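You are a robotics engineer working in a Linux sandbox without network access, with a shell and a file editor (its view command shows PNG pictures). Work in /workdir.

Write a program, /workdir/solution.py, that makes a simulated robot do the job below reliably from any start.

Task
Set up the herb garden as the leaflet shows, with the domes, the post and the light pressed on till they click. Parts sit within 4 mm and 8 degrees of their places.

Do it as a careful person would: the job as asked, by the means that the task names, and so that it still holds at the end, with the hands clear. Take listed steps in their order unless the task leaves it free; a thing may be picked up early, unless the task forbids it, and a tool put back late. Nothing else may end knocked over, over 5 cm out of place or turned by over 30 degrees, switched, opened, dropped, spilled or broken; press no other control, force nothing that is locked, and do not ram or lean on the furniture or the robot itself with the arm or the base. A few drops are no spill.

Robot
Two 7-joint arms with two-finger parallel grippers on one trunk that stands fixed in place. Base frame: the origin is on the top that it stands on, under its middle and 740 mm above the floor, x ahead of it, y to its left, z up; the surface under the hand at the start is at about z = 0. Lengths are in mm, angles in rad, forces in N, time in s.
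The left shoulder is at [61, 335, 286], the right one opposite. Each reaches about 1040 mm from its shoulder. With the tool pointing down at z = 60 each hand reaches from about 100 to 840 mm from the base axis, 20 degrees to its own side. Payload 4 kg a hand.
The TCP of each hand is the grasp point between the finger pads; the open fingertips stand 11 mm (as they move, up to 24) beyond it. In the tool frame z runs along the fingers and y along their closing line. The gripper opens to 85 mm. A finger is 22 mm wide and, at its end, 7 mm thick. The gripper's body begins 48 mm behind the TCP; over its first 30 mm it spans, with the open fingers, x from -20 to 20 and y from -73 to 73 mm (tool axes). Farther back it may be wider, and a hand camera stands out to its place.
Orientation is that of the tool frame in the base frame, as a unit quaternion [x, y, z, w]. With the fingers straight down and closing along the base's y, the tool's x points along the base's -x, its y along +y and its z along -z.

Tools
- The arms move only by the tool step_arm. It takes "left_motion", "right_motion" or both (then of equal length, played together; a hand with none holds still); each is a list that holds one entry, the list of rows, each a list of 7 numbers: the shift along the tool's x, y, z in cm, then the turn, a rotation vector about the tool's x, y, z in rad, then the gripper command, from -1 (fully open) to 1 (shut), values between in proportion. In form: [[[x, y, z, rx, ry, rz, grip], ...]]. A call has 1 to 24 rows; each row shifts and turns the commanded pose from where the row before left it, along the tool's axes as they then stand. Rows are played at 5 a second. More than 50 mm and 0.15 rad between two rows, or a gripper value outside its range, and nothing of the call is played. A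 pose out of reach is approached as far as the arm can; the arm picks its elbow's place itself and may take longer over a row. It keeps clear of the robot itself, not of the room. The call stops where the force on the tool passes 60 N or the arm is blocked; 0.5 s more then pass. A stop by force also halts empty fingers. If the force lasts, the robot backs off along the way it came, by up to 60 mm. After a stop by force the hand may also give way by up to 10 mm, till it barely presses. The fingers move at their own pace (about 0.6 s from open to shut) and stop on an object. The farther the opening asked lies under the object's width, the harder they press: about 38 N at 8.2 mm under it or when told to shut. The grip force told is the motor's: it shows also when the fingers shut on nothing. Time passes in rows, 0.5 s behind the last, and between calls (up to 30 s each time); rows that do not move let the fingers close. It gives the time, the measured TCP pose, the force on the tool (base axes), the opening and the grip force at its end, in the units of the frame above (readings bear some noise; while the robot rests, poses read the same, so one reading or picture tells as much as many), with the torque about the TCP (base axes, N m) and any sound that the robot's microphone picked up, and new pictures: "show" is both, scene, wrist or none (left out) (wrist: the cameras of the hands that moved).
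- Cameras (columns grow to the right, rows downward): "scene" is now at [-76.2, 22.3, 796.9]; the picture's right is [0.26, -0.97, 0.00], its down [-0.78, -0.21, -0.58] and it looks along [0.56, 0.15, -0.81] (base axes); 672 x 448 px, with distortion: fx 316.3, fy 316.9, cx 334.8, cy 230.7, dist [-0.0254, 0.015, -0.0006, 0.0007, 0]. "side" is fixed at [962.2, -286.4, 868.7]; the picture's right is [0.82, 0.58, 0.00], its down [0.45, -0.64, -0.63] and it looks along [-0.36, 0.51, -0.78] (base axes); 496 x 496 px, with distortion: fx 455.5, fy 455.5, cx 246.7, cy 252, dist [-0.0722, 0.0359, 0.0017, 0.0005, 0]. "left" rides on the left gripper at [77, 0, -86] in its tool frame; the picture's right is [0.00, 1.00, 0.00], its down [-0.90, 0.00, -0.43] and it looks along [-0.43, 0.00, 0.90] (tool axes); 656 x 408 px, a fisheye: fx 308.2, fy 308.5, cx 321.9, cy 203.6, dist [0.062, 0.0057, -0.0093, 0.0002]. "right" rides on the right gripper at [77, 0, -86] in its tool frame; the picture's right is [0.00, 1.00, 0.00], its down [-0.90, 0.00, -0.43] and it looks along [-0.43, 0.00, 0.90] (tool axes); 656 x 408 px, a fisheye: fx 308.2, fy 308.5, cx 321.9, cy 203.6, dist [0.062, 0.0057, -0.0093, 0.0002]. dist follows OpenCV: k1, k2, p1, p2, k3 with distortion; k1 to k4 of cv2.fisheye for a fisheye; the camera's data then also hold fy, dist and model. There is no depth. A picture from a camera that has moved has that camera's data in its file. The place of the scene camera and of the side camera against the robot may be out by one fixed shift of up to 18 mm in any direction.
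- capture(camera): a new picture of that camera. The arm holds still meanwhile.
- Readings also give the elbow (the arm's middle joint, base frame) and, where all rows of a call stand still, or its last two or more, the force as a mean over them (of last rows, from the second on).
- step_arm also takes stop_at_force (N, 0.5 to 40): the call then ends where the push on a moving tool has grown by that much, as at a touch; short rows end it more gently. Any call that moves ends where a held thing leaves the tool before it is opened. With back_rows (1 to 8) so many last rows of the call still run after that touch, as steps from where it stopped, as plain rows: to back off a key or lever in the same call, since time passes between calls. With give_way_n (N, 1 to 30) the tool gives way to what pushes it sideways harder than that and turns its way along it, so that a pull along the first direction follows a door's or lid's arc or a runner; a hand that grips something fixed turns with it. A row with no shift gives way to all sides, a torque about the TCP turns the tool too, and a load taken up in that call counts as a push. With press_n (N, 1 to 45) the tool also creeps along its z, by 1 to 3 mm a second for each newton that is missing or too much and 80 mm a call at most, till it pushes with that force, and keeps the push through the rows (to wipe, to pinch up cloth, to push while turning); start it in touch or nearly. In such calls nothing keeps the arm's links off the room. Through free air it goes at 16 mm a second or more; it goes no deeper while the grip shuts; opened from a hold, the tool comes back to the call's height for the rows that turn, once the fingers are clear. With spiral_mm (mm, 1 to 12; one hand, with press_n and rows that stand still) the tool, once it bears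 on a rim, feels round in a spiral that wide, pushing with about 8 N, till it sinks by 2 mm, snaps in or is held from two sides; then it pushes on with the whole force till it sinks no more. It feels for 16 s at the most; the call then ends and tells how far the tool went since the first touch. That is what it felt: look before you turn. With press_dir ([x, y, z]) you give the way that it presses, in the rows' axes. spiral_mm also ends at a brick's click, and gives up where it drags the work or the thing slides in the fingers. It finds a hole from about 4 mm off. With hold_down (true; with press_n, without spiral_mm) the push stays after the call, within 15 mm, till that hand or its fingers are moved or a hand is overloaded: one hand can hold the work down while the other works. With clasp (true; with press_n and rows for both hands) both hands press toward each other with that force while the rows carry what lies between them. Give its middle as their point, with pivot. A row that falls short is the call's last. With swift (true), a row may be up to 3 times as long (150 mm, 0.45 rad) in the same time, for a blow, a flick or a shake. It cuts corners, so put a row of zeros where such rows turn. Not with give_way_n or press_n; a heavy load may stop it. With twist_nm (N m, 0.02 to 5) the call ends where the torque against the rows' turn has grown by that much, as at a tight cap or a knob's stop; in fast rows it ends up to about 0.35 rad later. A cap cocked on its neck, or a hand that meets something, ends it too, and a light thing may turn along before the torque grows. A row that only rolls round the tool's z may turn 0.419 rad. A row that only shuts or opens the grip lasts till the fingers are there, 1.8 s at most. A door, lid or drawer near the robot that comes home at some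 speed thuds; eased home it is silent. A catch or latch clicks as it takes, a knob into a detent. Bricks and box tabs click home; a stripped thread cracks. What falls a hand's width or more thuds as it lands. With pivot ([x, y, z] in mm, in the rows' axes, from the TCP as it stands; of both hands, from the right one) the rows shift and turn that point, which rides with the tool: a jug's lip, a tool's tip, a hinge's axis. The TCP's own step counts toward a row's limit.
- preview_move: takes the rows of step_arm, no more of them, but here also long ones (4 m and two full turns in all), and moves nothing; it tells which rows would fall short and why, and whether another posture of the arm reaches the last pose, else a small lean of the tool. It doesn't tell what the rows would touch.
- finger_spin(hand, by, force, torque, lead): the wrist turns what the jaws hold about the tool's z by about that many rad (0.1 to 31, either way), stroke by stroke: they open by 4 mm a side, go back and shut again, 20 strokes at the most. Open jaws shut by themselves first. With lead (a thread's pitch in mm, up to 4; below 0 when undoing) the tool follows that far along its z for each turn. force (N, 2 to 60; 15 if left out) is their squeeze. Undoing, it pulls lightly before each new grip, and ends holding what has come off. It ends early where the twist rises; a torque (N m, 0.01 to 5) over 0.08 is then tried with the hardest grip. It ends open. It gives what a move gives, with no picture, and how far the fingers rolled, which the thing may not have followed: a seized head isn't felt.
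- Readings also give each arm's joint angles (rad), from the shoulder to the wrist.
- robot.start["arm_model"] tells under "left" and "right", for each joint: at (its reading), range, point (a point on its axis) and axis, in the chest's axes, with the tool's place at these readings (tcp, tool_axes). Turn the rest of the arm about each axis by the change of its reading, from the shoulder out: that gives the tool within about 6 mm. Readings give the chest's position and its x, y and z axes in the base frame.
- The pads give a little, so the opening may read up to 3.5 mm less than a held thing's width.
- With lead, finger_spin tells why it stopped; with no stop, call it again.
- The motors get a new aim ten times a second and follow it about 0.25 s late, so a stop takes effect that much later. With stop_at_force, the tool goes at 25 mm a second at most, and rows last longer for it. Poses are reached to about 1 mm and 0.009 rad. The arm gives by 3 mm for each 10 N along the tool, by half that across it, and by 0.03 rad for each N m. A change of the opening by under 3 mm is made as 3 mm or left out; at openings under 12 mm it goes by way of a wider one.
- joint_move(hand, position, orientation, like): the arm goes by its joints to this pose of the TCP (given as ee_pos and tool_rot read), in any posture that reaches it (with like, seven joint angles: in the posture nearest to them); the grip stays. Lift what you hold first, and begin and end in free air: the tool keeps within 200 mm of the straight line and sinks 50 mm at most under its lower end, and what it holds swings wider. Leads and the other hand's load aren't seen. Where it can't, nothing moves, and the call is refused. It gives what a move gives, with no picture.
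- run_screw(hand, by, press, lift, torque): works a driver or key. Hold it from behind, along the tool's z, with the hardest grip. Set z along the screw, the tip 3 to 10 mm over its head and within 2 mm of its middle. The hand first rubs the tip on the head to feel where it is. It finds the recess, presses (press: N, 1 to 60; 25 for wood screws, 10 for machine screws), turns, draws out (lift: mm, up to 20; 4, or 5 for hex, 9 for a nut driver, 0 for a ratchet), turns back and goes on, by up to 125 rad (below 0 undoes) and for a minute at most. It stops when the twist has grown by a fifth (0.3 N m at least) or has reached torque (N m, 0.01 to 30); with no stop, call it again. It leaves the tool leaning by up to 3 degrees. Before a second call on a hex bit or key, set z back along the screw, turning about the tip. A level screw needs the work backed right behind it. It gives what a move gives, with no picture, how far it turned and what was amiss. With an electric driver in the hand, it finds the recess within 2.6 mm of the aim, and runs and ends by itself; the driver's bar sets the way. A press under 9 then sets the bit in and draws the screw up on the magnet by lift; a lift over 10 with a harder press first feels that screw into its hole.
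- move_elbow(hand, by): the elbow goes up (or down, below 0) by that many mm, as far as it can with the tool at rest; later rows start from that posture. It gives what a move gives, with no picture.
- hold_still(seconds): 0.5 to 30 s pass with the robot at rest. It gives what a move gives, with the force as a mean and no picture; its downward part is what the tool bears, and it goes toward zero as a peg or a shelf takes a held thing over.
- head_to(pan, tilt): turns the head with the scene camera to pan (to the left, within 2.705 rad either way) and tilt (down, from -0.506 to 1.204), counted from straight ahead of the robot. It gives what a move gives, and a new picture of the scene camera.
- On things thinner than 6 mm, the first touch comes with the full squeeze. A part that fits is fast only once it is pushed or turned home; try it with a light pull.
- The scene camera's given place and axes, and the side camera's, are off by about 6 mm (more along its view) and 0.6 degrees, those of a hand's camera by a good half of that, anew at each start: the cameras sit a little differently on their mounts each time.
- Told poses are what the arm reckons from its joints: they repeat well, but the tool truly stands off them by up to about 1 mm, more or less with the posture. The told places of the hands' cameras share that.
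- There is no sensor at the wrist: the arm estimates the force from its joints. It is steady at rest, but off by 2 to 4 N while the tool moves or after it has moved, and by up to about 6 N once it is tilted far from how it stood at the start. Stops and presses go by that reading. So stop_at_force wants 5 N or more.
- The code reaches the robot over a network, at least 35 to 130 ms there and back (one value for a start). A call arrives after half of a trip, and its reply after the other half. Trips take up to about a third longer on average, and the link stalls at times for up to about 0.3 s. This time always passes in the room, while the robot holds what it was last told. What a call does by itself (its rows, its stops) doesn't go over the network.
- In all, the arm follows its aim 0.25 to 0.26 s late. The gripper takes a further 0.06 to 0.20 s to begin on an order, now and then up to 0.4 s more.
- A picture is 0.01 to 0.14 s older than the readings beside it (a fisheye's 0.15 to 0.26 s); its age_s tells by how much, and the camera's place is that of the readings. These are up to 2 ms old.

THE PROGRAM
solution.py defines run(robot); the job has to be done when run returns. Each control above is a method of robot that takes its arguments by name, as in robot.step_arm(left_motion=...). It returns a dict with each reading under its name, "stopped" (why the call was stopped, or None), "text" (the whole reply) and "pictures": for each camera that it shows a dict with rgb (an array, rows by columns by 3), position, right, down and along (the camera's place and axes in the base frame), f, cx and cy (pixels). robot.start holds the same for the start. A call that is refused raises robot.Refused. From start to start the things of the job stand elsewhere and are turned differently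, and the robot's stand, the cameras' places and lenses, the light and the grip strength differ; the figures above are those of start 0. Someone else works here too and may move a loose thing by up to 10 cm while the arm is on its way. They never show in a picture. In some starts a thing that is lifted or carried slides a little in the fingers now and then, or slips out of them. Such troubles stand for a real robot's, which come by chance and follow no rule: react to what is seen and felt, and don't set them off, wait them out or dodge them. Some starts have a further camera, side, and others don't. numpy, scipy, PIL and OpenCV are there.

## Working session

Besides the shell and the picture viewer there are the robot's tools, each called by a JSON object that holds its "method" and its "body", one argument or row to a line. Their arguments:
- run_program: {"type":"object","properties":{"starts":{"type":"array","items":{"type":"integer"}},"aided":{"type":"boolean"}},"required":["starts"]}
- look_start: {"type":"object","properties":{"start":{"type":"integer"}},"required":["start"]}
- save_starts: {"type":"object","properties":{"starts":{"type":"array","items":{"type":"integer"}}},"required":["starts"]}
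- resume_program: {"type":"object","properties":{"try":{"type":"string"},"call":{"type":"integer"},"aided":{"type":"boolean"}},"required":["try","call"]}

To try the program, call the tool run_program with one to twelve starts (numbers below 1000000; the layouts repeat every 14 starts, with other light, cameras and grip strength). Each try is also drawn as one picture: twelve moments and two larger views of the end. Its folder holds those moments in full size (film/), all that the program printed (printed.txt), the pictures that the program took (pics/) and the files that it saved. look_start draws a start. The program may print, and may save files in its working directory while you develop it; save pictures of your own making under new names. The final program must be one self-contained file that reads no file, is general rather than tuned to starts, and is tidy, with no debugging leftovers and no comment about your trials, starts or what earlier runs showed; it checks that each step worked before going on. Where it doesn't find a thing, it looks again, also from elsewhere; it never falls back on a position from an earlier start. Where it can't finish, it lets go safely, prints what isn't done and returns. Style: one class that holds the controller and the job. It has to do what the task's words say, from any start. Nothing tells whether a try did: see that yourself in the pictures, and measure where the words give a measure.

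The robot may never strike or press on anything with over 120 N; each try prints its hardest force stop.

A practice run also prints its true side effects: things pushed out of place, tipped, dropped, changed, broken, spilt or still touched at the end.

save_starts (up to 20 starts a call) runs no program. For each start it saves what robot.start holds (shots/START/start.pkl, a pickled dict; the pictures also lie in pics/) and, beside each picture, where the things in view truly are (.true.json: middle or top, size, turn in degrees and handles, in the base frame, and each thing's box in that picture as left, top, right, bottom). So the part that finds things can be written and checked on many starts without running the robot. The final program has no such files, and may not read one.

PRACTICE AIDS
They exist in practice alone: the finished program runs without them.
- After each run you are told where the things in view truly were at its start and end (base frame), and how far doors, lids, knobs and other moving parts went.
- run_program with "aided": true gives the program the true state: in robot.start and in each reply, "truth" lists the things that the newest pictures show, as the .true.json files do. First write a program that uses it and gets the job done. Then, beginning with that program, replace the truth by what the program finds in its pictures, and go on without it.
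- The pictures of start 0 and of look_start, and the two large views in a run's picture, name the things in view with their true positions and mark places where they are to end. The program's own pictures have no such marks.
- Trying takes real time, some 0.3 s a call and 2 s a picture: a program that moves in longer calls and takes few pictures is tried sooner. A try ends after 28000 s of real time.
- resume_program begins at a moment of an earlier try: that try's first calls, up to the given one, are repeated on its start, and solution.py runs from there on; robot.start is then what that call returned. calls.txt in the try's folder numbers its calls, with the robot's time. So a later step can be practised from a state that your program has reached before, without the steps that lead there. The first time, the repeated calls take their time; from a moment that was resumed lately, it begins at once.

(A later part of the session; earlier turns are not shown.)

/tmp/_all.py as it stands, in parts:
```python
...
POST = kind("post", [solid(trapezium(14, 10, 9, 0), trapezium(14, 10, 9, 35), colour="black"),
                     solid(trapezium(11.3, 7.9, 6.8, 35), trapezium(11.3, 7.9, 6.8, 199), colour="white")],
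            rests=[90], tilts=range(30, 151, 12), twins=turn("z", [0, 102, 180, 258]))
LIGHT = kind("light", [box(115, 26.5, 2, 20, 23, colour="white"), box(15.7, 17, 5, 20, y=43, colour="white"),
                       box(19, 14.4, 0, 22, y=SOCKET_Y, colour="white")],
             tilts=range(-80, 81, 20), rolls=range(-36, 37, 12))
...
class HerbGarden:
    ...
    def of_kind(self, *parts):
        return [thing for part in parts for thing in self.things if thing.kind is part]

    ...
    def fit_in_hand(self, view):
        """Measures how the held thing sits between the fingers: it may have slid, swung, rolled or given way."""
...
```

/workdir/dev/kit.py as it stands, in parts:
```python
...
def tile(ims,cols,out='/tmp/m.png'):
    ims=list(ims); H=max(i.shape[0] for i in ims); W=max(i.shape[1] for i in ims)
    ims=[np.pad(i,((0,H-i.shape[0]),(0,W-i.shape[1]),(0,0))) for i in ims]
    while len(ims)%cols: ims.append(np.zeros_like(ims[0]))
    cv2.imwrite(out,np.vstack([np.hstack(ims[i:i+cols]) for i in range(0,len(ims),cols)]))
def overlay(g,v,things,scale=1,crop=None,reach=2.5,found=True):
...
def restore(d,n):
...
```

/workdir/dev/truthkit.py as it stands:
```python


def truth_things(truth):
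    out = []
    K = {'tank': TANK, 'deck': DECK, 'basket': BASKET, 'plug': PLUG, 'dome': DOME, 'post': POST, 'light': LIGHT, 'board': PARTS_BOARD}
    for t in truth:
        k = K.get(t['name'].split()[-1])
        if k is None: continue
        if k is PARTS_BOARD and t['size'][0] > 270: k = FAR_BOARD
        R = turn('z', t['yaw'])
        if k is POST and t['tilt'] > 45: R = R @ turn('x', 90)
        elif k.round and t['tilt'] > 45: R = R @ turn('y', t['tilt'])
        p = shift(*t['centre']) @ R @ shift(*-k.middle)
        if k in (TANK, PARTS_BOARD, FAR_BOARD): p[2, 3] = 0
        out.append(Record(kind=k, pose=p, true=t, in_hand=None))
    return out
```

```bash
cd /workdir; grep -v "follow.*True.*garden" runs/029_start60/log.txt | grep -v " choose " | awk 'f||/Setback/{f=1; print}' | sed 's/stopped in row \([0-9]*\) (left hand): the force on the tool changed.*/touch/' | grep -v -E "follow v[0-9]+ True" | cut -c1-185 | head -110
```

```text
Setback: stopped in row 4 (left hand): the held thing left the tool; the commanded pose is now the measured one
 301.4   follow v36 False agree 0.15->0.15/54 moved [0. 0. 0.] 0.0 basket at [613.1 299.2  69. ] tilt 0.0 yaw -103.1 | err [158.6  84.5  49. ] true tilt 74 yaw 160
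 301.4   follow v36 False agree 0.17->0.17/159 moved [0. 0. 0.] 0.0 basket at [593.6 215.4  69. ] tilt 0.0 yaw -103.1 | err [139.1   0.7  49. ] true tilt 74 yaw 160
 301.4   follow v36 False agree 0.18->0.18/170 moved [0. 0. 0.] 0.0 basket at [574.1 131.7  69. ] tilt 0.0 yaw -103.1 | err [119.6 -83.   49. ] true tilt 74 yaw 160
 301.4 find_missing 4 views up to v36 True ['basket at [454.2 214.9  20.3] tilt 74.0 yaw 145.3 | err [-0.3  0.1  0.2] true tilt 74 yaw 160']
 301.4 FETCH basket at [235.8 127.1  36. ] tilt 0.0 yaw -54.9 | err [ 0.3  0.4 -0. ] true tilt 0 yaw 26 grip at [ 3.2  0.  66.8] lean 10 head -55 w 43.5
 347.2   in hand v39 agree 0.75/54 w 42.5 [ 0.5  0.  -0.3] [-0.1 -0.8  0. ] basket at [234.6 127.6  81.6] tilt 0.9 yaw -54.7 | err [ 0.1 -0.1  0.6] true tilt 1 yaw 26
 347.2 INSERT basket 1 lean 9 head 47
 353.4   in hand v40 agree 0.72/55 w 42.5 [ 0.5  0.1 -0.2] [-0.5  0.2 -0. ] basket at [614.7 297.5 131.4] tilt 0.7 yaw 46.6 | err [ 1.2 -0.2  0.4] true tilt 0 yaw 127
 358.7      {'stop_at_force': 7} off [-0.4 -0.6  0.5] F [0.7 0.3 4. ] w 42.5   
 364.6 FETCH basket at [402.4 104.1  36. ] tilt 0.0 yaw -132.2 | err [-0.1  0.4 -0. ] true tilt 0 yaw 171 grip at [-0.  -0.  67.1] lean 0 head -27 w 43.5
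 385.9   in hand v45 agree 0.75/53 w 42.7 [ 0.2  0.1 -0.1] [-0.5  0.3  0. ] basket at [403.  103.1  81.8] tilt 0.6 yaw -132.7 | err [ 0.5 -0.7 -0.2] true tilt 1 yaw 171
 385.9 INSERT basket 3 lean 1 head -73
 390.9   in hand v46 agree 0.72/53 w 42.7 [-0.3  0.1 -0.4] [-0.   0.2  0. ] basket at [573.9 131.9 129.6] tilt 0.3 yaw -177.8 | err [ 0.4 -0.8  0.6] true tilt 0 yaw 126
 398.4      {'stop_at_force': 7} off [-1.2  0.9  0.6] F [0.3 0.4 1. ] w 42.7  touch
 404.0 FETCH basket at [454.2 214.9  20.3] tilt 74.0 yaw 145.3 | err [-0.3  0.1  0.2] true tilt 74 yaw 160 grip at [ 0.  14.6 37. ] lean 16 head -125 w 49.0
 422.6   in hand v51 agree 0.67/59 w 48.5 [-1.2 -0.1  0.1] [ 0.2  0.  -0.8] basket at [454.6 214.5  65.8] tilt 73.9 yaw 145.5 | err [0.1 0.8 0.8] true tilt 73 yaw 162
 422.6 SETDOWN [363.9 101.4  22.9] -179
 432.3   in hand v52 agree 0.71/58 w 48.5 [-0.2  0.1 -0.5] [-0.3  0.9  0.6] basket at [365.5 126.4  75.8] tilt 74.9 yaw -179.3 | err [-0.  -0.3  1.7] true tilt 73 yaw -156
 435.6      {'stop_at_force': 5} [369.4 131.4  46.3] F [1.1 0.1 1. ] w 48.5  touch
 466.6   follow v56 False agree 0.15->0.15/90 moved [0. 0. 0.] 0.0 basket at [593.6 215.4  69. ] tilt 0.0 yaw -103.1 | err [21.1 82.7 -0. ] true tilt 0 yaw 126
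 466.6 find_missing 4 views up to v56 True ['basket at [366.4 125.7  30.5] tilt 74.4 yaw 177.2 | err [-0.1 -0.   0.4] true tilt 74 yaw -154']
 466.6 FETCH basket at [366.4 125.7  30.5] tilt 74.4 yaw 177.2 | err [-0.1 -0.   0.4] true tilt 74 yaw -154 grip at [-1.6  6.1 59.5] lean 46 head 105 w 49.0
 482.6   in hand v59 agree 0.43/54 w 46.3 [-0.6  0.  -0.1] [-0.1 -0.3 -0. ] basket at [368.1 125.7  74.1] tilt 74.5 yaw -177.3 | err [3.6 4.  3.1] true tilt 77 yaw -161
 482.6 INSERT basket 2 lean 30 head 47
 485.6      {} off [-214.4 -109.    99.7] F [ 4.2  1.1 -1.2] w 43.7  stopped in row 5 (left hand): the held thing left the tool; the commanded pose is now the  
Setback: stopped in row 5 (left hand): the held thing left the tool; the commanded pose is now the measured one
 513.0   follow v63 False agree 0.17->0.17/82 moved [0. 0. 0.] 0.0 basket at [593.6 215.4  69. ] tilt 0.0 yaw -103.1 | err [21.1 82.7 -0. ] true tilt 0 yaw 126
 513.0 find_missing 4 views up to v63 True ['basket at [366.8 149.6  30.3] tilt 76.0 yaw 164.8 | err [ 0.3 -0.1  0.2] true tilt 74 yaw -160']
 513.0 FETCH basket at [366.8 149.6  30.3] tilt 76.0 yaw 164.8 | err [ 0.3 -0.1  0.2] true tilt 74 yaw -160 grip at [-1.6  6.1 59.5] lean 47 head 93 w 49.0
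 558.0   in hand v66 agree 0.57/55 w 48.7 [-1.1  0.1 -0.5] [-0.2 -0.2 -0. ] basket at [368.1 147.6  76.9] tilt 75.9 yaw 168.9 | err [ 1.6 -1.1  1.9] true tilt 73 yaw -163
 558.0 INSERT basket 2 lean 30 head -58
 566.1   in hand v67 agree 0.74/53 w 48.7 [ 0.1 -0.  -0.4] [-0.1  1.4 -0.1] basket at [594.2 214.6 129.9] tilt 1.3 yaw 16.8 | err [-1.3 -0.1 -0.1] true tilt 4 yaw 82
 571.0      {'stop_at_force': 7} off [-1.9  0.9  5.7] F [ 1.1 -1.9 -2.3] w 48.7   
 603.0 find_missing 4 views up to v73 True ['basket at [593.6 215.4  69. ] tilt 0.0 yaw -103.1 | err [ 1.1 -1.3 -0. ] true tilt 0 yaw 82']
 603.0 MAKE ROOM plug at [296.1 103.   38. ] tilt 0.0 yaw -15.9 | err [ 0.6 -0.7 -0. ] true tilt 0 yaw 175
 603.0 NUDGE plug at [296.1 103.   38. ] tilt 0.0 yaw -15.9 | err [ 0.6 -0.7 -0. ] true tilt 0 yaw 175
 630.3      {'stop_at_force': 8} [376.2  70.3  40.5] F [ 0.2 -0.9  1.8] w 0.0  touch
 657.1   follow v78 None agree 0.36->0.36/3 moved [0. 0. 0.] 0.0 plug at [613.1 299.2  74. ] tilt 0.0 yaw 46.9 | err [246.6  45.5  36. ] true tilt 0 yaw -165
 657.1   follow v78 False agree 0.31->0.31/7 moved [0. 0. 0.] 0.0 plug at [593.6 215.4  74. ] tilt 0.0 yaw -103.1 | err [182.1 135.7  36. ] true tilt 0 yaw -165
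 657.1   follow v78 False agree 0.40->0.40/16 moved [0. 0. 0.] 0.0 plug at [574.1 131.7  74. ] tilt 0.0 yaw -178.1 | err [162.6  52.   36. ] true tilt 0 yaw -165
 657.1 find_missing 4 views up to v78 True ['plug at [412.4  79.1  38. ] tilt 0.0 yaw 22.1 | err [ 0.9 -0.6 -0. ] true tilt 0 yaw -165']
 657.1 FETCH plug at [201.3 344.6  38. ] tilt 0.0 yaw 66.5 | err [-39.2  69.9  -0. ] true tilt 0 yaw -149 grip at [ 5.7 -9.9 62.6] lean 40 head 6 w 29.0
 690.8   follow v79 False agree 0.14->0.14/73 moved [0. 0. 0.] 0.0 post at [178.4 203.8  23.6] tilt 89.9 yaw -5.1 | err [-89.1  69.1  -0.5] true tilt 90 yaw 15
 690.8   follow v79 False agree 0.19->0.19/25 moved [0. 0. 0.] 0.0 dome at [244.3 213.   23.9] tilt 0.0 yaw 160.0 | err [-82.2  47.3  -1.1] true tilt 0 yaw 53
 690.8   follow v79 False agree 0.15->0.15/37 moved [0. 0. 0.] 0.0 plug at [312.2 282.4  38. ] tilt 0.0 yaw -54.1 | err [-54.3  28.7  -0. ] true tilt 0 yaw -165
 690.8   follow v79 False agree 0.13->0.13/20 moved [0. 0. 0.] 0.0 dome at [189.4  44.3  22.2] tilt 23.0 yaw -0.0 | err [-105.1   73.6    2.1] true tilt 14 yaw -86
Setback: moved: post, dome, plug, dome
 721.1   follow v83 False agree 0.41->0.41/11 moved [0. 0. 0.] 0.0 plug at [613.1 299.2  74. ] tilt 0.0 yaw 46.9 | err [246.6  45.5  36. ] true tilt 0 yaw -165
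 721.1   follow v83 None agree 0.37->0.37/5 moved [0. 0. 0.] 0.0 plug at [593.6 215.4  74. ] tilt 0.0 yaw -103.1 | err [182.1 135.7  36. ] true tilt 0 yaw -165
 721.1   follow v83 None agree 0.38->0.38/5 moved [0. 0. 0.] 0.0 plug at [574.1 131.7  74. ] tilt 0.0 yaw -178.1 | err [162.6  52.   36. ] true tilt 0 yaw -165
 721.1   follow v83 False agree 0.28->0.28/33 moved [0. 0. 0.] 0.0 dome at [613.1 299.2  99.9] tilt 0.0 yaw 46.9 | err [193.6 -53.5  79.9] true tilt 13 yaw -32
 721.1   follow v83 False agree 0.32->0.32/19 moved [0. 0. 0.] 0.0 dome at [593.6 215.4  99.9] tilt 0.0 yaw -103.1 | err [ 174.1 -137.3   79.9] true tilt 13 yaw -32
 721.1   follow v83 False agree 0.35->0.35/13 moved [0. 0. 0.] 0.0 dome at [574.1 131.7  99.9] tilt 0.0 yaw -178.1 | err [247.6 -34.   74.9] true tilt 0 yaw 53
 721.1   follow v83 False agree 0.24->0.24/66 moved [0. 0. 0.] 0.0 post at [522.6 232.4 149.5] tilt 0.0 yaw 77.0 | err [255.2  97.7 125.5] true tilt 90 yaw 15
 721.1   follow v83 False agree 0.07->0.07/246 moved [0. 0. 0.] 0.0 post at [178.4 203.8  23.6] tilt 89.9 yaw -5.1 | err [-89.1  69.1  -0.5] true tilt 90 yaw 15
 721.1   follow v83 False agree 0.21->0.21/89 moved [0. 0. 0.] 0.0 dome at [244.3 213.   23.9] tilt 0.0 yaw 160.0 | err [-82.2  47.3  -1.1] true tilt 0 yaw 53
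 721.1   follow v83 False agree 0.13->0.13/46 moved [0. 0. 0.] 0.0 plug at [312.2 282.4  38. ] tilt 0.0 yaw -54.1 | err [-54.3  28.7  -0. ] true tilt 0 yaw -165
 721.1   follow v83 False agree 0.11->0.11/58 moved [0. 0. 0.] 0.0 dome at [189.4  44.3  22.2] tilt 23.0 yaw -0.0 | err [-105.1   73.6    2.1] true tilt 14 yaw -86
 721.1 find_missing 4 views up to v83 True ['post at [265.7 133.4  21.5] tilt 90.4 yaw 13.3 | err [-1.8 -1.3 -2.5] true tilt 90 yaw 15', 'dome at [297.  -32.4  13.9] tilt 0.0 yaw 160.0 
 721.1 FETCH plug at [201.3 344.6  38. ] tilt 0.0 yaw 66.5 | err [-39.2  69.9  -0. ] true tilt 0 yaw -149 grip at [ -3.5 -13.2  60.4] lean 50 head -39 w 29.0
 738.2   follow v84 False agree 0.37->0.37/33 moved [0. 0. 0.] 0.0 plug at [201.3 344.6  38. ] tilt 0.0 yaw 66.5 | err [-39.2  69.9  -0. ] true tilt 0 yaw -149
Setback: moved: plug
 765.7   follow v88 False agree 0.34->0.34/10 moved [0. 0. 0.] 0.0 plug at [613.1 299.2  74. ] tilt 0.0 yaw 46.9 | err [246.6  45.5  36. ] true tilt 0 yaw -165
 765.7   follow v88 None agree 0.33->0.33/5 moved [0. 0. 0.] 0.0 plug at [593.6 215.4  74. ] tilt 0.0 yaw -103.1 | err [182.1 135.7  36. ] true tilt 0 yaw -165
 765.7   follow v88 None agree 0.35->0.35/4 moved [0. 0. 0.] 0.0 plug at [574.1 131.7  74. ] tilt 0.0 yaw -178.1 | err [162.6  52.   36. ] true tilt 0 yaw -165
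 765.7   follow v88 False agree 0.09->0.09/67 moved [0. 0. 0.] 0.0 plug at [201.3 344.6  38. ] tilt 0.0 yaw 66.5 | err [-39.2  69.9  -0. ] true tilt 0 yaw -149
 765.7 find_missing 4 views up to v88 True ['plug at [366.6 253.1  38. ] tilt 0.0 yaw -20.1 | err [ 0.1 -0.6 -0. ] true tilt 0 yaw -165']
 765.7 FETCH plug at [412.4  79.1  38. ] tilt 0.0 yaw 22.1 | err [ 0.9 -0.6 -0. ] true tilt 0 yaw -165 grip at [ 0.   0.  66.8] lean 0 head -38 w 29.0
 787.0   in hand v91 agree 0.84/24 w 28.3 [-0.1  0.1 -0.1] [-0.3  0.6 -0. ] plug at [411.5  79.6  82.3] tilt 0.9 yaw 22.0 | err [ 0.  -0.1  0.2] true tilt 1 yaw -166
 787.0   follow v91 False agree 0.15->0.15/66 moved [0. 0. 0.] 0.0 parts board at [281.8 195.2  13. ] tilt 0.0 yaw 174.9 | err [-85.7  34.5   0.9] true tilt 0 yaw -165
Setback: moved: parts board
 816.2   follow v95 False agree 0.11->0.11/397 moved [0. 0. 0.] 0.0 parts board at [281.8 195.2  13. ] tilt 0.0 yaw 174.9 | err [-85.7  34.5   0.9] true tilt 0 yaw -165
 816.2 find_missing 4 views up to v95 True ['parts board at [368.1 160.6  13. ] tilt 0.0 yaw -165.3 | err [ 0.6 -0.1  1. ] true tilt 0 yaw -165']
 816.2 INSERT plug 5 lean 1 head -13
 822.2   in hand v96 agree 0.86/24 w 28.3 [-0.  0.  0.] [ 0.3 -0.  -0. ] plug at [593.6 215.8 144.5] tilt 0.3 yaw 46.8 | err [0.1 0.  0.5] true tilt 1 yaw -141
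 828.3      {'stop_at_force': 7} off [0.5 1.2 7.5] F [ 1.9 -1.5  0.5] w 28.3   
 834.0 FETCH plug at [241.1 274.   38. ] tilt 0.0 yaw -51.0 | err [ 0.6 -0.7 -0. ] true tilt 0 yaw -149 grip at [ 6.3  6.3 64.4] lean 30 head -6 w 29.0
 848.2   in hand v101 agree 0.87/28 w 29.3 [-0.6  0.1 -0.2] [-0.9 -0.   0.1] plug at [241.7 273.5  82.3] tilt 0.8 yaw -50.7 | err [ 0.2 -1.2  0.2] true tilt 0 yaw -149
 848.2 INSERT plug 6 lean 30 head -88
 853.5   in hand v102 agree 0.77/27 w 29.3 [-1.1  0.  -7.2] [-0.1  4.2  0.1] plug at [574.8 126.3 149.2] tilt 4.2 yaw -132.9 | err [ 0.3 -5.4  7.1] true tilt 0 yaw 128
 857.4      {'stop_at_force': 7} off [ 0.7  0.2 20.7] F [ 0.6 -3.7  1.6] w 29.3   
 862.8 FETCH plug at [366.6 253.1  38. ] tilt 0.0 yaw -20.1 | err [ 0.1 -0.6 -0. ] true tilt 0 yaw -165 grip at [ 3.1  0.  66.5] lean 10 head -20 w 29.0
 869.1   follow v105 False agree 0.23->0.23/31 moved [0. 0. 0.] 0.0 dome at [402.4 348.2  20.1] tilt 16.0 yaw 170.0 | err [-17.1  -4.5   0. ] true tilt 13 yaw -32
Setback: moved: dome
 899.3   follow v109 False agree 0.30->0.30/47 moved [0. 0. 0.] 0.0 dome at [613.1 299.2  99.9] tilt 0.0 yaw 46.9 | err [193.6 -53.5  79.9] true tilt 13 yaw -32
 899.3   follow v109 False agree 0.32->0.32/52 moved [0. 0. 0.] 0.0 dome at [593.6 215.4  99.9] tilt 0.0 yaw -103.1 | err [ 174.1 -137.3   79.9] true tilt 13 yaw -32
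 899.3   follow v109 False agree 0.31->0.31/57 moved [0. 0. 0.] 0.0 dome at [574.1 131.7  99.9] tilt 0.0 yaw -178.1 | err [247.6 -34.   74.9] true tilt 0 yaw 53
 899.3   follow v109 False agree 0.17->0.17/97 moved [0. 0. 0.] 0.0 dome at [402.4 348.2  20.1] tilt 16.0 yaw 170.0 | err [-17.1  -4.5   0. ] true tilt 13 yaw -32
 899.3 find_missing 4 views up to v109 True ['dome at [421.1 349.7  17.5] tilt 9.0 yaw 20.0 | err [ 1.6 -3.  -2.5] true tilt 13 yaw -32']
 899.3 FETCH plug at [366.6 253.1  38. ] tilt 0.0 yaw -20.1 | err [ 0.1 -0.6 -0. ] true tilt 0 yaw -165 grip at [ 2.2  2.2 66.5] lean 10 head 25 w 29.0
 919.9   in hand v112 agree 0.88/27 w 29.3 [-0.   0.1 -0.1] [-0.3  0.3 -0. ] plug at [366.6 252.4  84. ] tilt 0.5 yaw -20.1 | err [ 1.1 -0.3 -0.1] true tilt 0 yaw -165
 919.9 INSERT plug 4 lean 10 head 2
 924.2   in hand v113 agree 0.88/27 w 29.3 [-0.2  0.1 -0.1] [-0.2  0.1 -0. ] plug at [612.9 299.4 144. ] tilt 0.1 yaw -42.9 | err [ 0.4 -0.3 -0. ] true tilt 1 yaw 172
 928.5      {'stop_at_force': 7} off [-0.9  0.7 11.4] F [ 1.5 -0.8 -1. ] w 29.3   
 934.0 MAKE ROOM dome at [421.1 349.7  17.5] tilt 9.0 yaw 20.0 | err [ 1.6 -3.  -2.5] true tilt 13 yaw -32
 934.0 NUDGE dome at [421.1 349.7  17.5] tilt 9.0 yaw 20.0 | err [ 1.6 -3.  -2.5] true tilt 13 yaw -32
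 976.4   follow v120 False agree 0.28->0.28/54 moved [0. 0. 0.] 0.0 dome at [613.1 299.2  99.9] tilt 0.0 yaw 46.9 | err [220.6 -50.5  80.9] true tilt 12 yaw -38
 976.4   follow v120 False agree 0.29->0.29/63 moved [0. 0. 0.] 0.0 dome at [593.6 215.4  99.9] tilt 0.0 yaw -103.1 | err [ 201.1 -134.3   80.9] true tilt 12 yaw -38
 976.4   follow v120 False agree 0.27->0.27/34 moved [0. 0. 0.] 0.0 dome at [574.1 131.7  99.9] tilt 0.0 yaw -178.1 | err [247.6 -34.   74.9] true tilt 0 yaw 53
 976.4 find_missing 4 views up to v120 True ['dome at [393.5 346.5  17.1] tilt 8.0 yaw 20.0 | err [ 1.  -3.2 -1.9] true tilt 12 yaw -38']
 976.4 FETCH dome at [393.5 346.5  17.1] tilt 8.0 yaw 20.0 | err [ 1.  -3.2 -1.9] true tilt 12 yaw -38 grip at [ 0.  -0.  24.3] lean 8 head -70 w 48.0
1024.4   in hand v123 agree 0.61/34 w 45.1 [0.2 0.1 0.1] [-0.4  0.4 -0. ] dome at [391.2 348.4  61.4] tilt 7.9 yaw 20.2 | err [-0.3  0.7 -2.6] true tilt 12 yaw -37
1024.4 INSERT dome 7 lean 1 head 47
1030.6   in hand v124 agree 0.70/34 w 44.9 [-0.8 -0.  -0.1] [-0.  -0.4 -0.1] dome at [612.8 298.7 140.1] tilt 0.6 yaw 136.8 | err [-0.7 -1.  -2. ] true tilt 20 yaw 75
1036.1      {'stop_at_force': 7} off [-0.3  0.7 11.9] F [ 0.7 -0.4  1.1] w 48.0  touch
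1038.4      {'press_n': 10} off [ 0.   0.7 11.9] F [0.  0.7 9.2] w 48.0   
1055.2      {'press_n': 12, 'spiral_mm': 4} off [ 0.2 -2.3 11.7] F [4.3 6.8 5.5] w 48.0   
1056.7      {'press_n': 3} off [-0.3 -2.9 12.4] F [2.4 6.  2.9] w 48.0   
Setback: the dome doesn't go in
```

```bash
cd /workdir; cat dev/show.py | head -30; F='s/stopped in row \([0-9]*\) (left hand): the force on the tool changed.*/touch/'; grep -v " choose " runs/029_start60/log.txt | awk '$1+0>1056||f{f=1; print}' | sed "$F" | grep -v -E "follow v[0-9]+ (True|False|None)" | cut -c1-175 | head -60; python dev/show.py 029_start60 board 76 77 83 124 full plain
```

```text
exec(open('/workdir/dev/kit.py').read())
# usage: show.py run kind n1 n2 ... [full]
d=glob.glob('/workdir/runs/'+sys.argv[1]+'*')[0]; kind_=sys.argv[2]; ims=[]
full='full' in sys.argv; plain='plain' in sys.argv
for n in [int(a) for a in sys.argv[3:] if a.isdigit()]:
    g,v,r=restore(d,n)
    T=[t for t in g.things if t.kind.name==kind_ and t.pose is not None]
    if g.held in T: g.fit_in_hand(v); T=[g.held]
    T=sorted(T,key=lambda t:np.linalg.norm(centre(t)-v.tool[:3,3]))[:1]
    if full: im=overlay(g,v,[] if plain else T,0.8)
    else:
        c=Record(kind=Record(corners=np.vstack([T[0].kind.corners+o for o in ([12,12,12],[-12,-12,-12],[12,-12,-12],[-12,12,12])])),pose=T[0].pose)
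        im=overlay(g,v,[] if plain else T,400,crop=[c],found=False)
    cv2.putText(im,str(n),(4,16),0,.6,(0,255,255),2); ims.append(im)
tile(ims,2 if full else 3)
1056.7      {'press_n': 3} off [-0.3 -2.9 12.4] F [2.4 6.  2.9] w 48.0   
Setback: the dome doesn't go in
1075.5 garden tank 0.71/163 deck 0.94/216 basket 0.74/111 plug 0.83/30 basket 0.78/117 plug 0.61/25 basket 0.74/81 plug 0.66/15
1075.5 INSERT dome 9 lean 0 head -87
1080.3   in hand v128 agree 0.72/32 w 48.0 [-1.9  0.1 -1.9] [ 0.1 17.6 -0.1] dome at [575.1 130.  141.5] tilt 17.6 yaw 2.3 | err [-0.4  0.3 -0.5] true tilt 18 yaw -60
1086.6      {'stop_at_force': 7} off [ 0.5 -1.5  9.4] F [ 0.7 -0.7  0.4] w 48.0  touch
1088.8      {'press_n': 10} off [ 1.  -1.2  9.2] F [1.4 1.1 9.8] w 48.0   
1093.6      {'press_n': 12, 'spiral_mm': 4} off [0.6 2.  0.1] F [-1.1 -0.4  0.3] w 48.0 heard: snap stopped in row 2 (left hand): it sank and bears again, or is held from two 
1095.0      {'press_n': 3} off [0.9 2.  0.1] F [-1.8 -0.1  3.2] w 48.0   
1099.5 FETCH dome at [326.8 165.5  23.9] tilt 0.0 yaw 160.0 | err [ 0.3 -0.3 -1.1] true tilt 0 yaw 53 grip at [-3.8 -0.  25.5] lean 10 head -20 w 48.0
1119.0   in hand v132 agree 0.78/33 w 44.9 [-0.5  0.1  0.2] [-0.5  0.2  0. ] dome at [323.6 165.4  67.6] tilt 0.6 yaw 159.9 | err [-0.9 -0.3 -1.5] true tilt 1 yaw 53
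1119.0 INSERT dome 8 lean 10 head 63
1124.1   in hand v133 agree 0.74/33 w 44.4 [ 0.2 -0.  -0.2] [ 0.2 -0.   0.1] dome at [594.  216.  139.8] tilt 0.4 yaw -117.6 | err [-0.5 -0.7 -0.3] true tilt 2 yaw 138
1127.4      {'stop_at_force': 7} off [ 1.3 -0.1  7. ] F [2.1 0.1 0.1] w 48.0  touch
1129.7      {'press_n': 10} off [ 1.3 -0.1  6.7] F [1.1 0.8 9.3] w 48.0   
1132.5      {'press_n': 12, 'spiral_mm': 4} off [1.6 0.1 1. ] F [ 2.1 -0.9  2.7] w 48.0  stopped in row 2 (left hand): it sank and bears again, or is held from two sides; the 
1134.3      {'press_n': 22} off [ 1.5 -0.2 -0.9] F [-4.7  0.5 21.5] w 48.0 heard: snap  
1135.8      {'press_n': 3} off [ 1.4 -0.2 -0.9] F [ 1.2 -0.5  2.9] w 48.0   
1139.8 MAKE ROOM dome at [297.  -32.4  13.9] tilt 0.0 yaw 160.0 | err [ 2.6 -3.1 -6.1] true tilt 14 yaw -86
1139.8 NUDGE dome at [297.  -32.4  13.9] tilt 0.0 yaw 160.0 | err [ 2.6 -3.1 -6.1] true tilt 14 yaw -86
1186.1 find_missing 4 views up to v139 True ['dome at [274.  -80.   13.9] tilt 0.0 yaw 160.0 | err [ 1.5 -0.7 -1.1] true tilt 0 yaw -99']
1186.1 FETCH dome at [274.  -80.   13.9] tilt 0.0 yaw 160.0 | err [ 1.5 -0.7 -1.1] true tilt 0 yaw -99 grip at [ 1.8  0.5 26.3] lean 20 head 175 w 48.0
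1236.1   in hand v142 agree 0.74/33 w 45.1 [-0.6  0.2 -0.2] [-0.6  0.1  0.1] dome at [276.1 -78.9  58.4] tilt 0.6 yaw 159.9 | err [ 2.6  0.4 -0.7] true tilt 1 yaw -100
1236.1 INSERT dome 7 lean 20 head -57
1246.7   in hand v143 agree 0.82/34 w 45.1 [ 0.5  0.1 -0. ] [-0.  -0.3 -0. ] dome at [612.  299.6 140.6] tilt 0.2 yaw -72.2 | err [-1.4  0.9 -0.4] true tilt 1 yaw 28
1252.5      {'stop_at_force': 7} off [-0.2  1.1  0.6] F [-0.7 -1.1  5.5] w 48.7   
1254.4      {'press_n': 22} off [ 0.4  0.9 -1.3] F [-4.1 -2.3 21.2] w 48.7 heard: snap  
1255.8      {'press_n': 3} off [-0.4  1.2 -1.5] F [ 1.2 -1.7  2.5] w 48.7   
1259.8 FETCH post at [265.7 133.4  21.5] tilt 90.4 yaw 13.3 | err [-1.8 -1.3 -2.5] true tilt 90 yaw 15 grip at [19.3  0.  98.4] lean 16 head 103 w 14
1279.0      {} [269.5 135.4  84.7] F [ 0.8 -0.2 -0.7] w 0.0  stopped in row 4 (left hand): the held thing left the tool; the commanded pose is now the  
Setback: stopped in row 4 (left hand): the held thing left the tool; the commanded pose is now the measured one
1307.5 find_missing 4 views up to v150 True ['post at [263.9 131.8  21.2] tilt 90.0 yaw 16.6 | err [-1.6 -1.9 -2.8] true tilt 90 yaw 16']
1307.5 FETCH post at [263.9 131.8  21.2] tilt 90.0 yaw 16.6 | err [-1.6 -1.9 -2.8] true tilt 90 yaw 16 grip at [21.2 -0.  98.7] lean 19 head -76 w 14
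1351.4   in hand v153 agree 0.70/57 w 19.9 [ 0.   0.2 -3.4] [-1.4  2.8  1. ] post at [262.5 129.8  67.6] tilt 87.4 yaw 24.9 | err [ 1.  -1.9  2.6] true tilt 90 yaw 16
1351.4 SETDOWN [823.7 108.   10. ] -166
1360.3   in hand v154 agree 0.72/56 w 19.9 [-0.1  0.3 -0.1] [-0.7 -0.1  0.5] post at [823.7 109.  152.9] tilt 0.6 yaw -166.7 | err [-0.8 -0.7  2.9] true tilt 3 yaw 109
1363.0   in hand v155 agree 0.72/57 w 19.9 [-0.  -0.  -0.1] [-0.1 -0.2 -0.3] post at [823.7 107.5 117.5] tilt 0.6 yaw -165.8 | err [-0.8 -1.2  2.5] true tilt 3 yaw 110
1365.8      {'stop_at_force': 5} [805.5 103.4 111.4] F [ 0.4  2.  -0.5] w 19.9  touch
1370.7 FETCH post at [825.4 107.4 109.5] tilt 0.1 yaw -166.1 | err [ 4.9 -0.3 -0.5] true tilt 0 yaw 109 grip at [  5.5  -0.  197.6] lean 30 head 14 w 14.0
Setback: the post is the other way round
1386.5 FETCH post at [818.9 106.1 109.5] tilt 0.1 yaw 9.0 | err [-1.6 -1.6 -0.5] true tilt 0 yaw 109 grip at [ -5.5  -0.  197.6] lean 30 head -171 w 14.0
Setback: the post is the other way round
Stopping: debug limit
Not done: post, light
```

View /tmp/m.png

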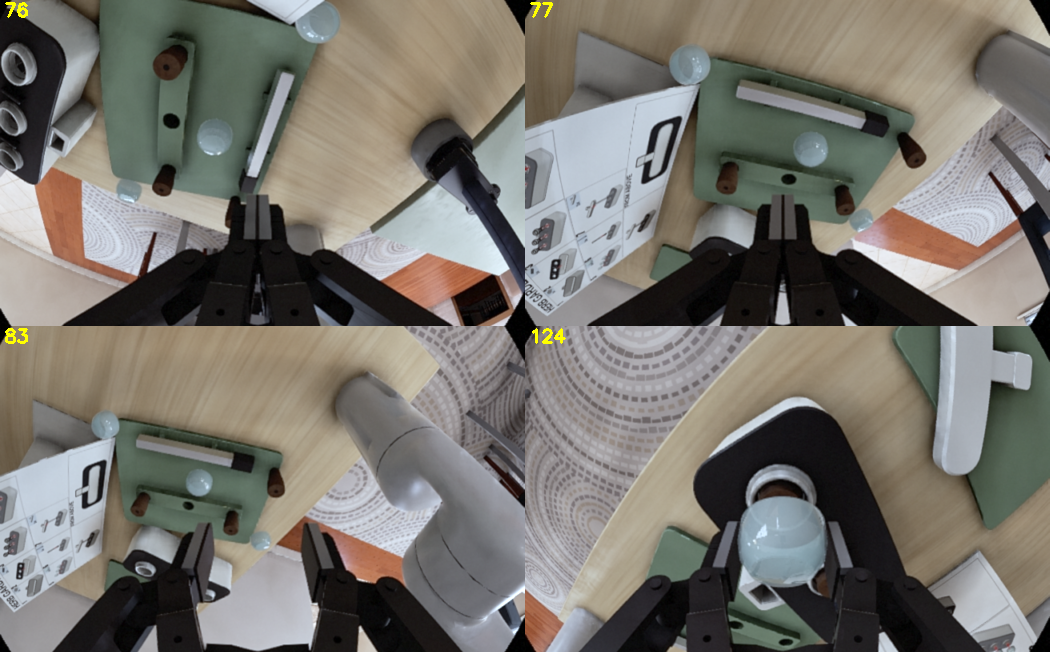

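```bash
cd /workdir; F='s/stopped in row \([0-9]*\) (left hand): the force on the tool changed.*/touch/'; grep -v " choose " runs/029_start63/log.txt | sed -n '1,19p' | grep -E "light|mount" | cut -c1-180;  grep -v " choose " runs/029_start63/log.txt | sed "$F" | awk '$1+0>130&&$1+0<480||/Setback/' | grep -v -E "follow v[0-9]+ .*garden" | grep -E "light|Setback|SETDOWN|force" | cut -c1-175 | head -50; echo ...; grep -v " choose " runs/029_start63/log.txt | sed "$F" | awk 'f||/FETCH post/{f=1; print}' | grep -v -E "follow v[0-9]+ .*garden" | cut -c1-175 | head -50
```

```text
  67.0 survey 168s mount [ 0.1 -4.7 -4.6] [ 0.4  0.1 -0.1]
  67.0    light at [1012.3  205.4   23.5] tilt 7.3 yaw 132.4 | err [0.6 0.1 0.5] true tilt 7 yaw 132
 143.3 FETCH light at [1012.3  205.4   23.5] tilt 7.3 yaw 132.4 | err [0.6 0.1 0.5] true tilt 7 yaw 132 grip at [ 0.  67.2 23.9] lean 54 head 18 w 30.0
 155.8   follow v21 True agree 0.77->0.87/141 moved [-0.5 -1.4 -0.1] 0.1 light at [1011.8  204.    23.4] tilt 7.4 yaw 132.4 | err [ 0.1 -1.2  0.4] true tilt 7 yaw 132
 158.8   follow v22 True agree 0.89->0.89/147 moved [ 0.  -0.  -0.2] 0.2 light at [1011.9  204.1   23.3] tilt 7.5 yaw 132.4 | err [ 0.2 -1.2  0.3] true tilt 7 yaw 132
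Setback: the fingers missed the light
 188.3   follow v26 False agree 0.22->0.22/354 moved [0. 0. 0.] 0.0 light at [1011.9  204.1   23.3] tilt 7.5 yaw 132.4 | err [-6.8 -7.2  1.3] true tilt 8 yaw 122
 188.3 find_missing 4 views up to v26 True ['light at [1019.1  211.4   22. ] tilt 7.8 yaw 122.3 | err [0.4 0.1 0. ] true tilt 8 yaw 122']
 188.3 FETCH light at [1019.1  211.4   22. ] tilt 7.8 yaw 122.3 | err [0.4 0.1 0. ] true tilt 8 yaw 122 grip at [ 0.  66.1 25.2] lean 48 head 9 w 30.0
 223.4   follow v27 True agree 0.86->0.88/143 moved [-0.3 -0.8  0. ] 0.1 light at [1018.8  210.6   22.1] tilt 7.9 yaw 122.3 | err [ 0.1 -0.6  0.1] true tilt 8 yaw 122
 226.7   follow v28 True agree 0.89->0.89/145 moved [-0.2 -0.1 -0. ] 0.1 light at [1018.7  210.6   22.2] tilt 8.0 yaw 122.2 | err [-0.  -0.7  0.1] true tilt 8 yaw 122
Setback: the fingers missed the light
 259.4   follow v32 True agree 0.22->0.62/352 moved [8.5 1.2 1. ] 10.3 light at [1023.8  214.7   20. ] tilt 3.5 yaw 114.3 | err [-2.9 -1.6  0.9] true tilt 6 yaw 112
 259.4 find_missing 4 views up to v32 True ['light at [1023.8  214.7   20. ] tilt 3.5 yaw 114.3 | err [-2.9 -1.6  0.9] true tilt 6 yaw 112']
 259.4 FETCH light at [1023.8  214.7   20. ] tilt 3.5 yaw 114.3 | err [-2.9 -1.6  0.9] true tilt 6 yaw 112 grip at [ 0.  93.9 23.4] lean 60 head 19 w 38.0
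 270.9   follow v33 True agree 0.61->0.64/132 moved [ 2.2 -0.9 -0. ] 1.4 light at [1025.7  214.4   20. ] tilt 3.4 yaw 112.9 | err [-1.  -1.8  0.9] true tilt 6 yaw 112
 274.9   follow v34 True agree 0.64->0.65/142 moved [ 0.1  0.  -0.1] 0.2 light at [1025.8  214.6   19.9] tilt 3.5 yaw 112.8 | err [-0.9 -1.7  0.9] true tilt 6 yaw 112
 282.6   in hand v35 agree 0.81/133 w 38.1 [ 2.5 -0.   0.9] [-0.9 -2.7 -0.7] light at [1027.6  215.3   63.6] tilt 5.1 yaw 112.4 | err [-0.1 -1.  -0.4] true tilt 6 yaw 112
 282.6 SETDOWN [832.8 207.2  10. ] 26
 295.1   in hand v36 agree 0.87/133 w 38.1 [ 0.4  0.  -0.3] [ 0.2 -0.4  0.1] light at [818.8 235.6  66.2] tilt 0.4 yaw 26.1 | err [ 0.1 -1.7 -0.9] true tilt 1 yaw 26
 298.6      {'stop_at_force': 5} [791.5 292.6  29.8] F [1.1 2.4 1.1] w 38.1  touch
 303.7   follow v37 True agree 0.81->0.87/131 moved [-0.1  1.1 -0. ] 0.2 light at [819.7 235.7  20.9] tilt 0.1 yaw 25.9 | err [-1.  -0.6 -0.1] true tilt 0 yaw 26
 337.2      {'stop_at_force': 7} off [-0.1  0.5  0.3] F [-1.8 -0.9  5.2] w 42.0   
 368.6      {'stop_at_force': 7} off [ 0.2 -0.1  0.4] F [-0.6 -0.8  1.6] w 42.8  touch
 400.2      {'stop_at_force': 7} off [ 0.1 -0.7  0.3] F [-0.6 -1.9  1.1] w 42.8  touch
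Setback: moved: parts board, plug
Setback: moved: post, dome
Setback: moved: dome
Setback: moved: plug
Setback: moved: dome
Setback: the post didn't stay
...
 924.2 FETCH post at [272.1 224.2  22.6] tilt 89.9 yaw -3.1 | err [-0.6 -2.  -1.4] true tilt 90 yaw -3 grip at [  0.   18.  101.6] lean 20 head -93 w 24
 931.5   follow v119 True agree 0.67->0.72/91 moved [-0.4  1.2  0.2] 0.1 post at [271.6 225.4  22.6] tilt 90.0 yaw -3.2 | err [-1.1 -0.8 -1.4] true tilt 90 yaw -3
 934.7   follow v120 True agree 0.70->0.73/91 moved [-0.1  1.8  0. ] 0.1 post at [271.5 227.3  22.6] tilt 90.0 yaw -3.2 | err [-1.2  1.  -1.5] true tilt 90 yaw -3
 942.4   in hand v121 agree 0.68/80 w 21.9 [ 2.3 -2.3  7.8] [-7.2 -6.7  1.5] post at [271.2 229.4  59.9] tilt 96.9 yaw -1.8 | err [-0.5  3.1 -8.1] true tilt 90 yaw -3
 942.4 SETDOWN [717.9  35.4   0. ] -9
 952.3   in hand v122 agree 0.69/87 w 21.9 [0.2 3.2 0.6] [ 6.6  0.1 -0.9] post at [717.7  35.2 144.6] tilt 0.5 yaw -2.2 | err [ -1.  -11.1  -3.4] true tilt 7 yaw -2
 955.7   in hand v123 agree 0.71/82 w 21.9 [-0.3  0.1  0. ] [-0.8  1.7  0.3] post at [718.   35.1 108.5] tilt 1.8 yaw -10.0 | err [ -2.7 -10.2  -2.5] true tilt 7 yaw -9
 958.6      {'stop_at_force': 5} [721.9  61.5  98.5] F [-0.7  1.8  0.1] w 21.9   
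 963.1   follow v124 False agree 0.29->0.29/103 moved [0. 0. 0.] 0.0 post at [717.7  35.2  99.5] tilt 0.0 yaw -9.0 | err [-11.  -74.1  16.5] true tilt 38 yaw -8
Setback: the post didn't stay
 996.1   follow v128 False agree 0.32->0.32/115 moved [0. 0. 0.] 0.0 post at [534.2 209.2 149.5] tilt 0.0 yaw 98.9 | err [-166.5   69.9  141.5] true tilt 91 yaw 172
 996.1   follow v128 False agree 0.21->0.21/215 moved [0. 0. 0.] 0.0 post at [717.7  35.2  99.5] tilt 0.0 yaw -9.0 | err [  17.  -104.1   91.5] true tilt 91 yaw 172
 996.1 find_missing 4 views up to v128 True ['post at [700.6 138.6   7.3] tilt 90.6 yaw 171.9 | err [-0.1 -0.6 -0.7] true tilt 91 yaw 172']
 996.1 MAKE ROOM post at [700.6 138.6   7.3] tilt 90.6 yaw 171.9 | err [-0.1 -0.6 -0.7] true tilt 91 yaw 172
 996.1 NUDGE post at [700.6 138.6   7.3] tilt 90.6 yaw 171.9 | err [-0.1 -0.6 -0.7] true tilt 91 yaw 172
1036.5   follow v129 True agree 0.79->0.84/94 moved [-0.8 -0.4  0.1] 0.1 post at [699.9 138.3   7.3] tilt 90.6 yaw 171.9 | err [-0.8 -1.  -0.7] true tilt 91 yaw 172
1070.0   follow v133 False agree 0.34->0.34/193 moved [0. 0. 0.] 0.0 post at [534.2 209.2 149.5] tilt 0.0 yaw 98.9 | err [-165.5   46.9  141.5] true tilt 91 yaw 170
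1070.0   follow v133 False agree 0.32->0.32/224 moved [0. 0. 0.] 0.0 post at [699.9 138.3   7.3] tilt 90.6 yaw 171.9 | err [  0.2 -24.   -0.7] true tilt 91 yaw 170
1070.0 find_missing 4 views up to v133 True ['post at [699.4 161.4   6.9] tilt 90.7 yaw 169.5 | err [-0.3 -0.9 -1.1] true tilt 91 yaw 170']
1070.0 MAKE ROOM post at [699.4 161.4   6.9] tilt 90.7 yaw 169.5 | err [-0.3 -0.9 -1.1] true tilt 91 yaw 170
1070.0 NUDGE post at [699.4 161.4   6.9] tilt 90.7 yaw 169.5 | err [-0.3 -0.9 -1.1] true tilt 91 yaw 170
1108.8   follow v134 True agree 0.79->0.81/80 moved [-0.4  0.2  0.1] 0.1 post at [698.9 161.7   6.9] tilt 90.7 yaw 169.6 | err [-0.8 -0.6 -1.1] true tilt 91 yaw 170
1140.0   follow v138 False agree 0.37->0.37/223 moved [0. 0. 0.] 0.0 post at [534.2 209.2 149.5] tilt 0.0 yaw 98.9 | err [-167.5   77.9  141.5] true tilt 91 yaw 167
1140.0   follow v138 False agree 0.16->0.16/185 moved [0. 0. 0.] 0.0 post at [698.9 161.7   6.9] tilt 90.7 yaw 169.6 | err [-2.8 30.4 -1.1] true tilt 91 yaw 167
1140.0 find_missing 4 views up to v138 True ['post at [701.5 129.5   8.4] tilt 91.0 yaw 166.6 | err [-0.2 -1.7  0.3] true tilt 91 yaw 167']
1140.0 MAKE ROOM post at [701.5 129.5   8.4] tilt 91.0 yaw 166.6 | err [-0.2 -1.7  0.3] true tilt 91 yaw 167
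1140.0 NUDGE post at [701.5 129.5   8.4] tilt 91.0 yaw 166.6 | err [-0.2 -1.7  0.3] true tilt 91 yaw 167
1176.9   follow v139 True agree 0.81->0.81/73 moved [ 0.8  1.9 -0.2] 0.2 post at [702.1 131.5   8.3] tilt 90.9 yaw 166.8 | err [0.4 0.2 0.3] true tilt 91 yaw 167
1213.3   follow v143 False agree 0.34->0.34/183 moved [0. 0. 0.] 0.0 post at [534.2 209.2 149.5] tilt 0.0 yaw 98.9 | err [-167.5   77.9  141.5] true tilt 91 yaw 167
1213.3   follow v143 True agree 0.79->0.83/227 moved [-0.4 -1.3 -2.3] 1.9 post at [701.7 130.2   6.9] tilt 90.4 yaw 166.7 | err [-0.  -1.1 -1.1] true tilt 91 yaw 167
1213.3 find_missing 4 views up to v143 True ['post at [701.7 130.2   6.9] tilt 90.4 yaw 166.7 | err [-0.  -1.1 -1.1] true tilt 91 yaw 167']
1213.3 MAKE ROOM post at [701.7 130.2   6.9] tilt 90.4 yaw 166.7 | err [-0.  -1.1 -1.1] true tilt 91 yaw 167
1213.3 NUDGE post at [701.7 130.2   6.9] tilt 90.4 yaw 166.7 | err [-0.  -1.1 -1.1] true tilt 91 yaw 167
1221.9   follow v144 True agree 0.80->0.83/72 moved [-0.9 -0.2  0.1] 0.1 post at [701.  130.    6.9] tilt 90.4 yaw 166.6 | err [-0.7 -1.3 -1.1] true tilt 91 yaw 167
1258.0   follow v148 False agree 0.34->0.34/183 moved [0. 0. 0.] 0.0 post at [534.2 209.2 149.5] tilt 0.0 yaw 98.9 | err [-167.5   77.9  141.5] true tilt 91 yaw 167
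1258.0   follow v148 True agree 0.78->0.83/226 moved [1.  0.2 0.2] 0.6 post at [701.7 130.3   7.2] tilt 90.4 yaw 166.8 | err [ 0.  -1.  -0.8] true tilt 91 yaw 167
1258.0 find_missing 4 views up to v148 True ['post at [701.7 130.3   7.2] tilt 90.4 yaw 166.8 | err [ 0.  -1.  -0.8] true tilt 91 yaw 167']
1258.0 MAKE ROOM post at [701.7 130.3   7.2] tilt 90.4 yaw 166.8 | err [ 0.  -1.  -0.8] true tilt 91 yaw 167
1258.0 NUDGE post at [701.7 130.3   7.2] tilt 90.4 yaw 166.8 | err [ 0.  -1.  -0.8] true tilt 91 yaw 167
1267.3   follow v149 True agree 0.79->0.83/72 moved [-0.9  0.1  0.1] 0.1 post at [701.  130.3   7.2] tilt 90.5 yaw 166.6 | err [-0.7 -1.  -0.8] true tilt 91 yaw 167
1303.5   follow v153 False agree 0.33->0.33/182 moved [0. 0. 0.] 0.0 post at [534.2 209.2 149.5] tilt 0.0 yaw 98.9 | err [-167.5   77.9  141.5] true tilt 91 yaw 167
1303.5   follow v153 True agree 0.78->0.82/225 moved [ 1.   0.  -0.4] 0.5 post at [701.8 130.4   6.9] tilt 90.4 yaw 166.7 | err [ 0.1 -0.9 -1.1] true tilt 91 yaw 167
1303.5 find_missing 4 views up to v153 True ['post at [701.8 130.4   6.9] tilt 90.4 yaw 166.7 | err [ 0.1 -0.9 -1.1] true tilt 91 yaw 167']
1303.5 MAKE ROOM post at [701.8 130.4   6.9] tilt 90.4 yaw 166.7 | err [ 0.1 -0.9 -1.1] true tilt 91 yaw 167
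1303.5 NUDGE post at [701.8 130.4   6.9] tilt 90.4 yaw 166.7 | err [ 0.1 -0.9 -1.1] true tilt 91 yaw 167
1312.5   follow v154 True agree 0.80->0.83/72 moved [-0.8  0.1  0.1] 0.1 post at [701.2 130.4   6.9] tilt 90.5 yaw 166.6 | err [-0.5 -0.9 -1.1] true tilt 91 yaw 167
1349.3   follow v158 False agree 0.34->0.34/183 moved [0. 0. 0.] 0.0 post at [534.2 209.2 149.5] tilt 0.0 yaw 98.9 | err [-167.5   77.9  141.5] true tilt 91 yaw 167
1349.3   follow v158 True agree 0.80->0.83/225 moved [ 0.7 -0.1 -0.1] 0.5 post at [701.7 130.3   6.9] tilt 90.5 yaw 166.7 | err [ 0.  -0.9 -1.1] true tilt 91 yaw 167
1349.3 find_missing 4 views up to v158 True ['post at [701.7 130.3   6.9] tilt 90.5 yaw 166.7 | err [ 0.  -0.9 -1.1] true tilt 91 yaw 167']
1349.3 MAKE ROOM post at [701.7 130.3   6.9] tilt 90.5 yaw 166.7 | err [ 0.  -0.9 -1.1] true tilt 91 yaw 167
```

```bash
cd /workdir; python - <<'E'
exec(open('/workdir/dev/kit.py').read())
d='runs/029_start63'; ims=[]
for n,k in ((22,LIGHT),(28,LIGHT),(121,POST),(122,POST)):
    g,v,r=restore(d,n); t=g.of_kind(k)[0]
    if g.held: g.fit_in_hand(v)
    im=overlay(g,v,[t],1.0); cv2.putText(im,str(n),(4,16),0,.6,(0,255,255),2); ims.append(im)
tile(ims,2)
E
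grep -n -A4 "158.8" runs/029_start63/calls.txt | head; python - <<'E'
import re
L=open('/workdir/runs/029_start63/calls.txt').read().splitlines()
print([l for l in L if 155<float(l.split()[1])<170])
E
```

```text
81:81 158.8 s hold_still
82-82 159.0 s capture
83-83 160.5 s step_arm
84-84 162.4 s step_arm
85-85 163.7 s step_arm
['78 155.8 s hold_still', '79 155.8 s capture', '80 157.8 s step_arm', '81 158.8 s hold_still', '82 159.0 s capture', '83 160.5 s step_arm', '84 162.4 s step_arm', '85 163.7 s step_arm', '86 165.3 s hold_still', '87 166.5 s step_arm', '88 168.4 s step_arm']
```

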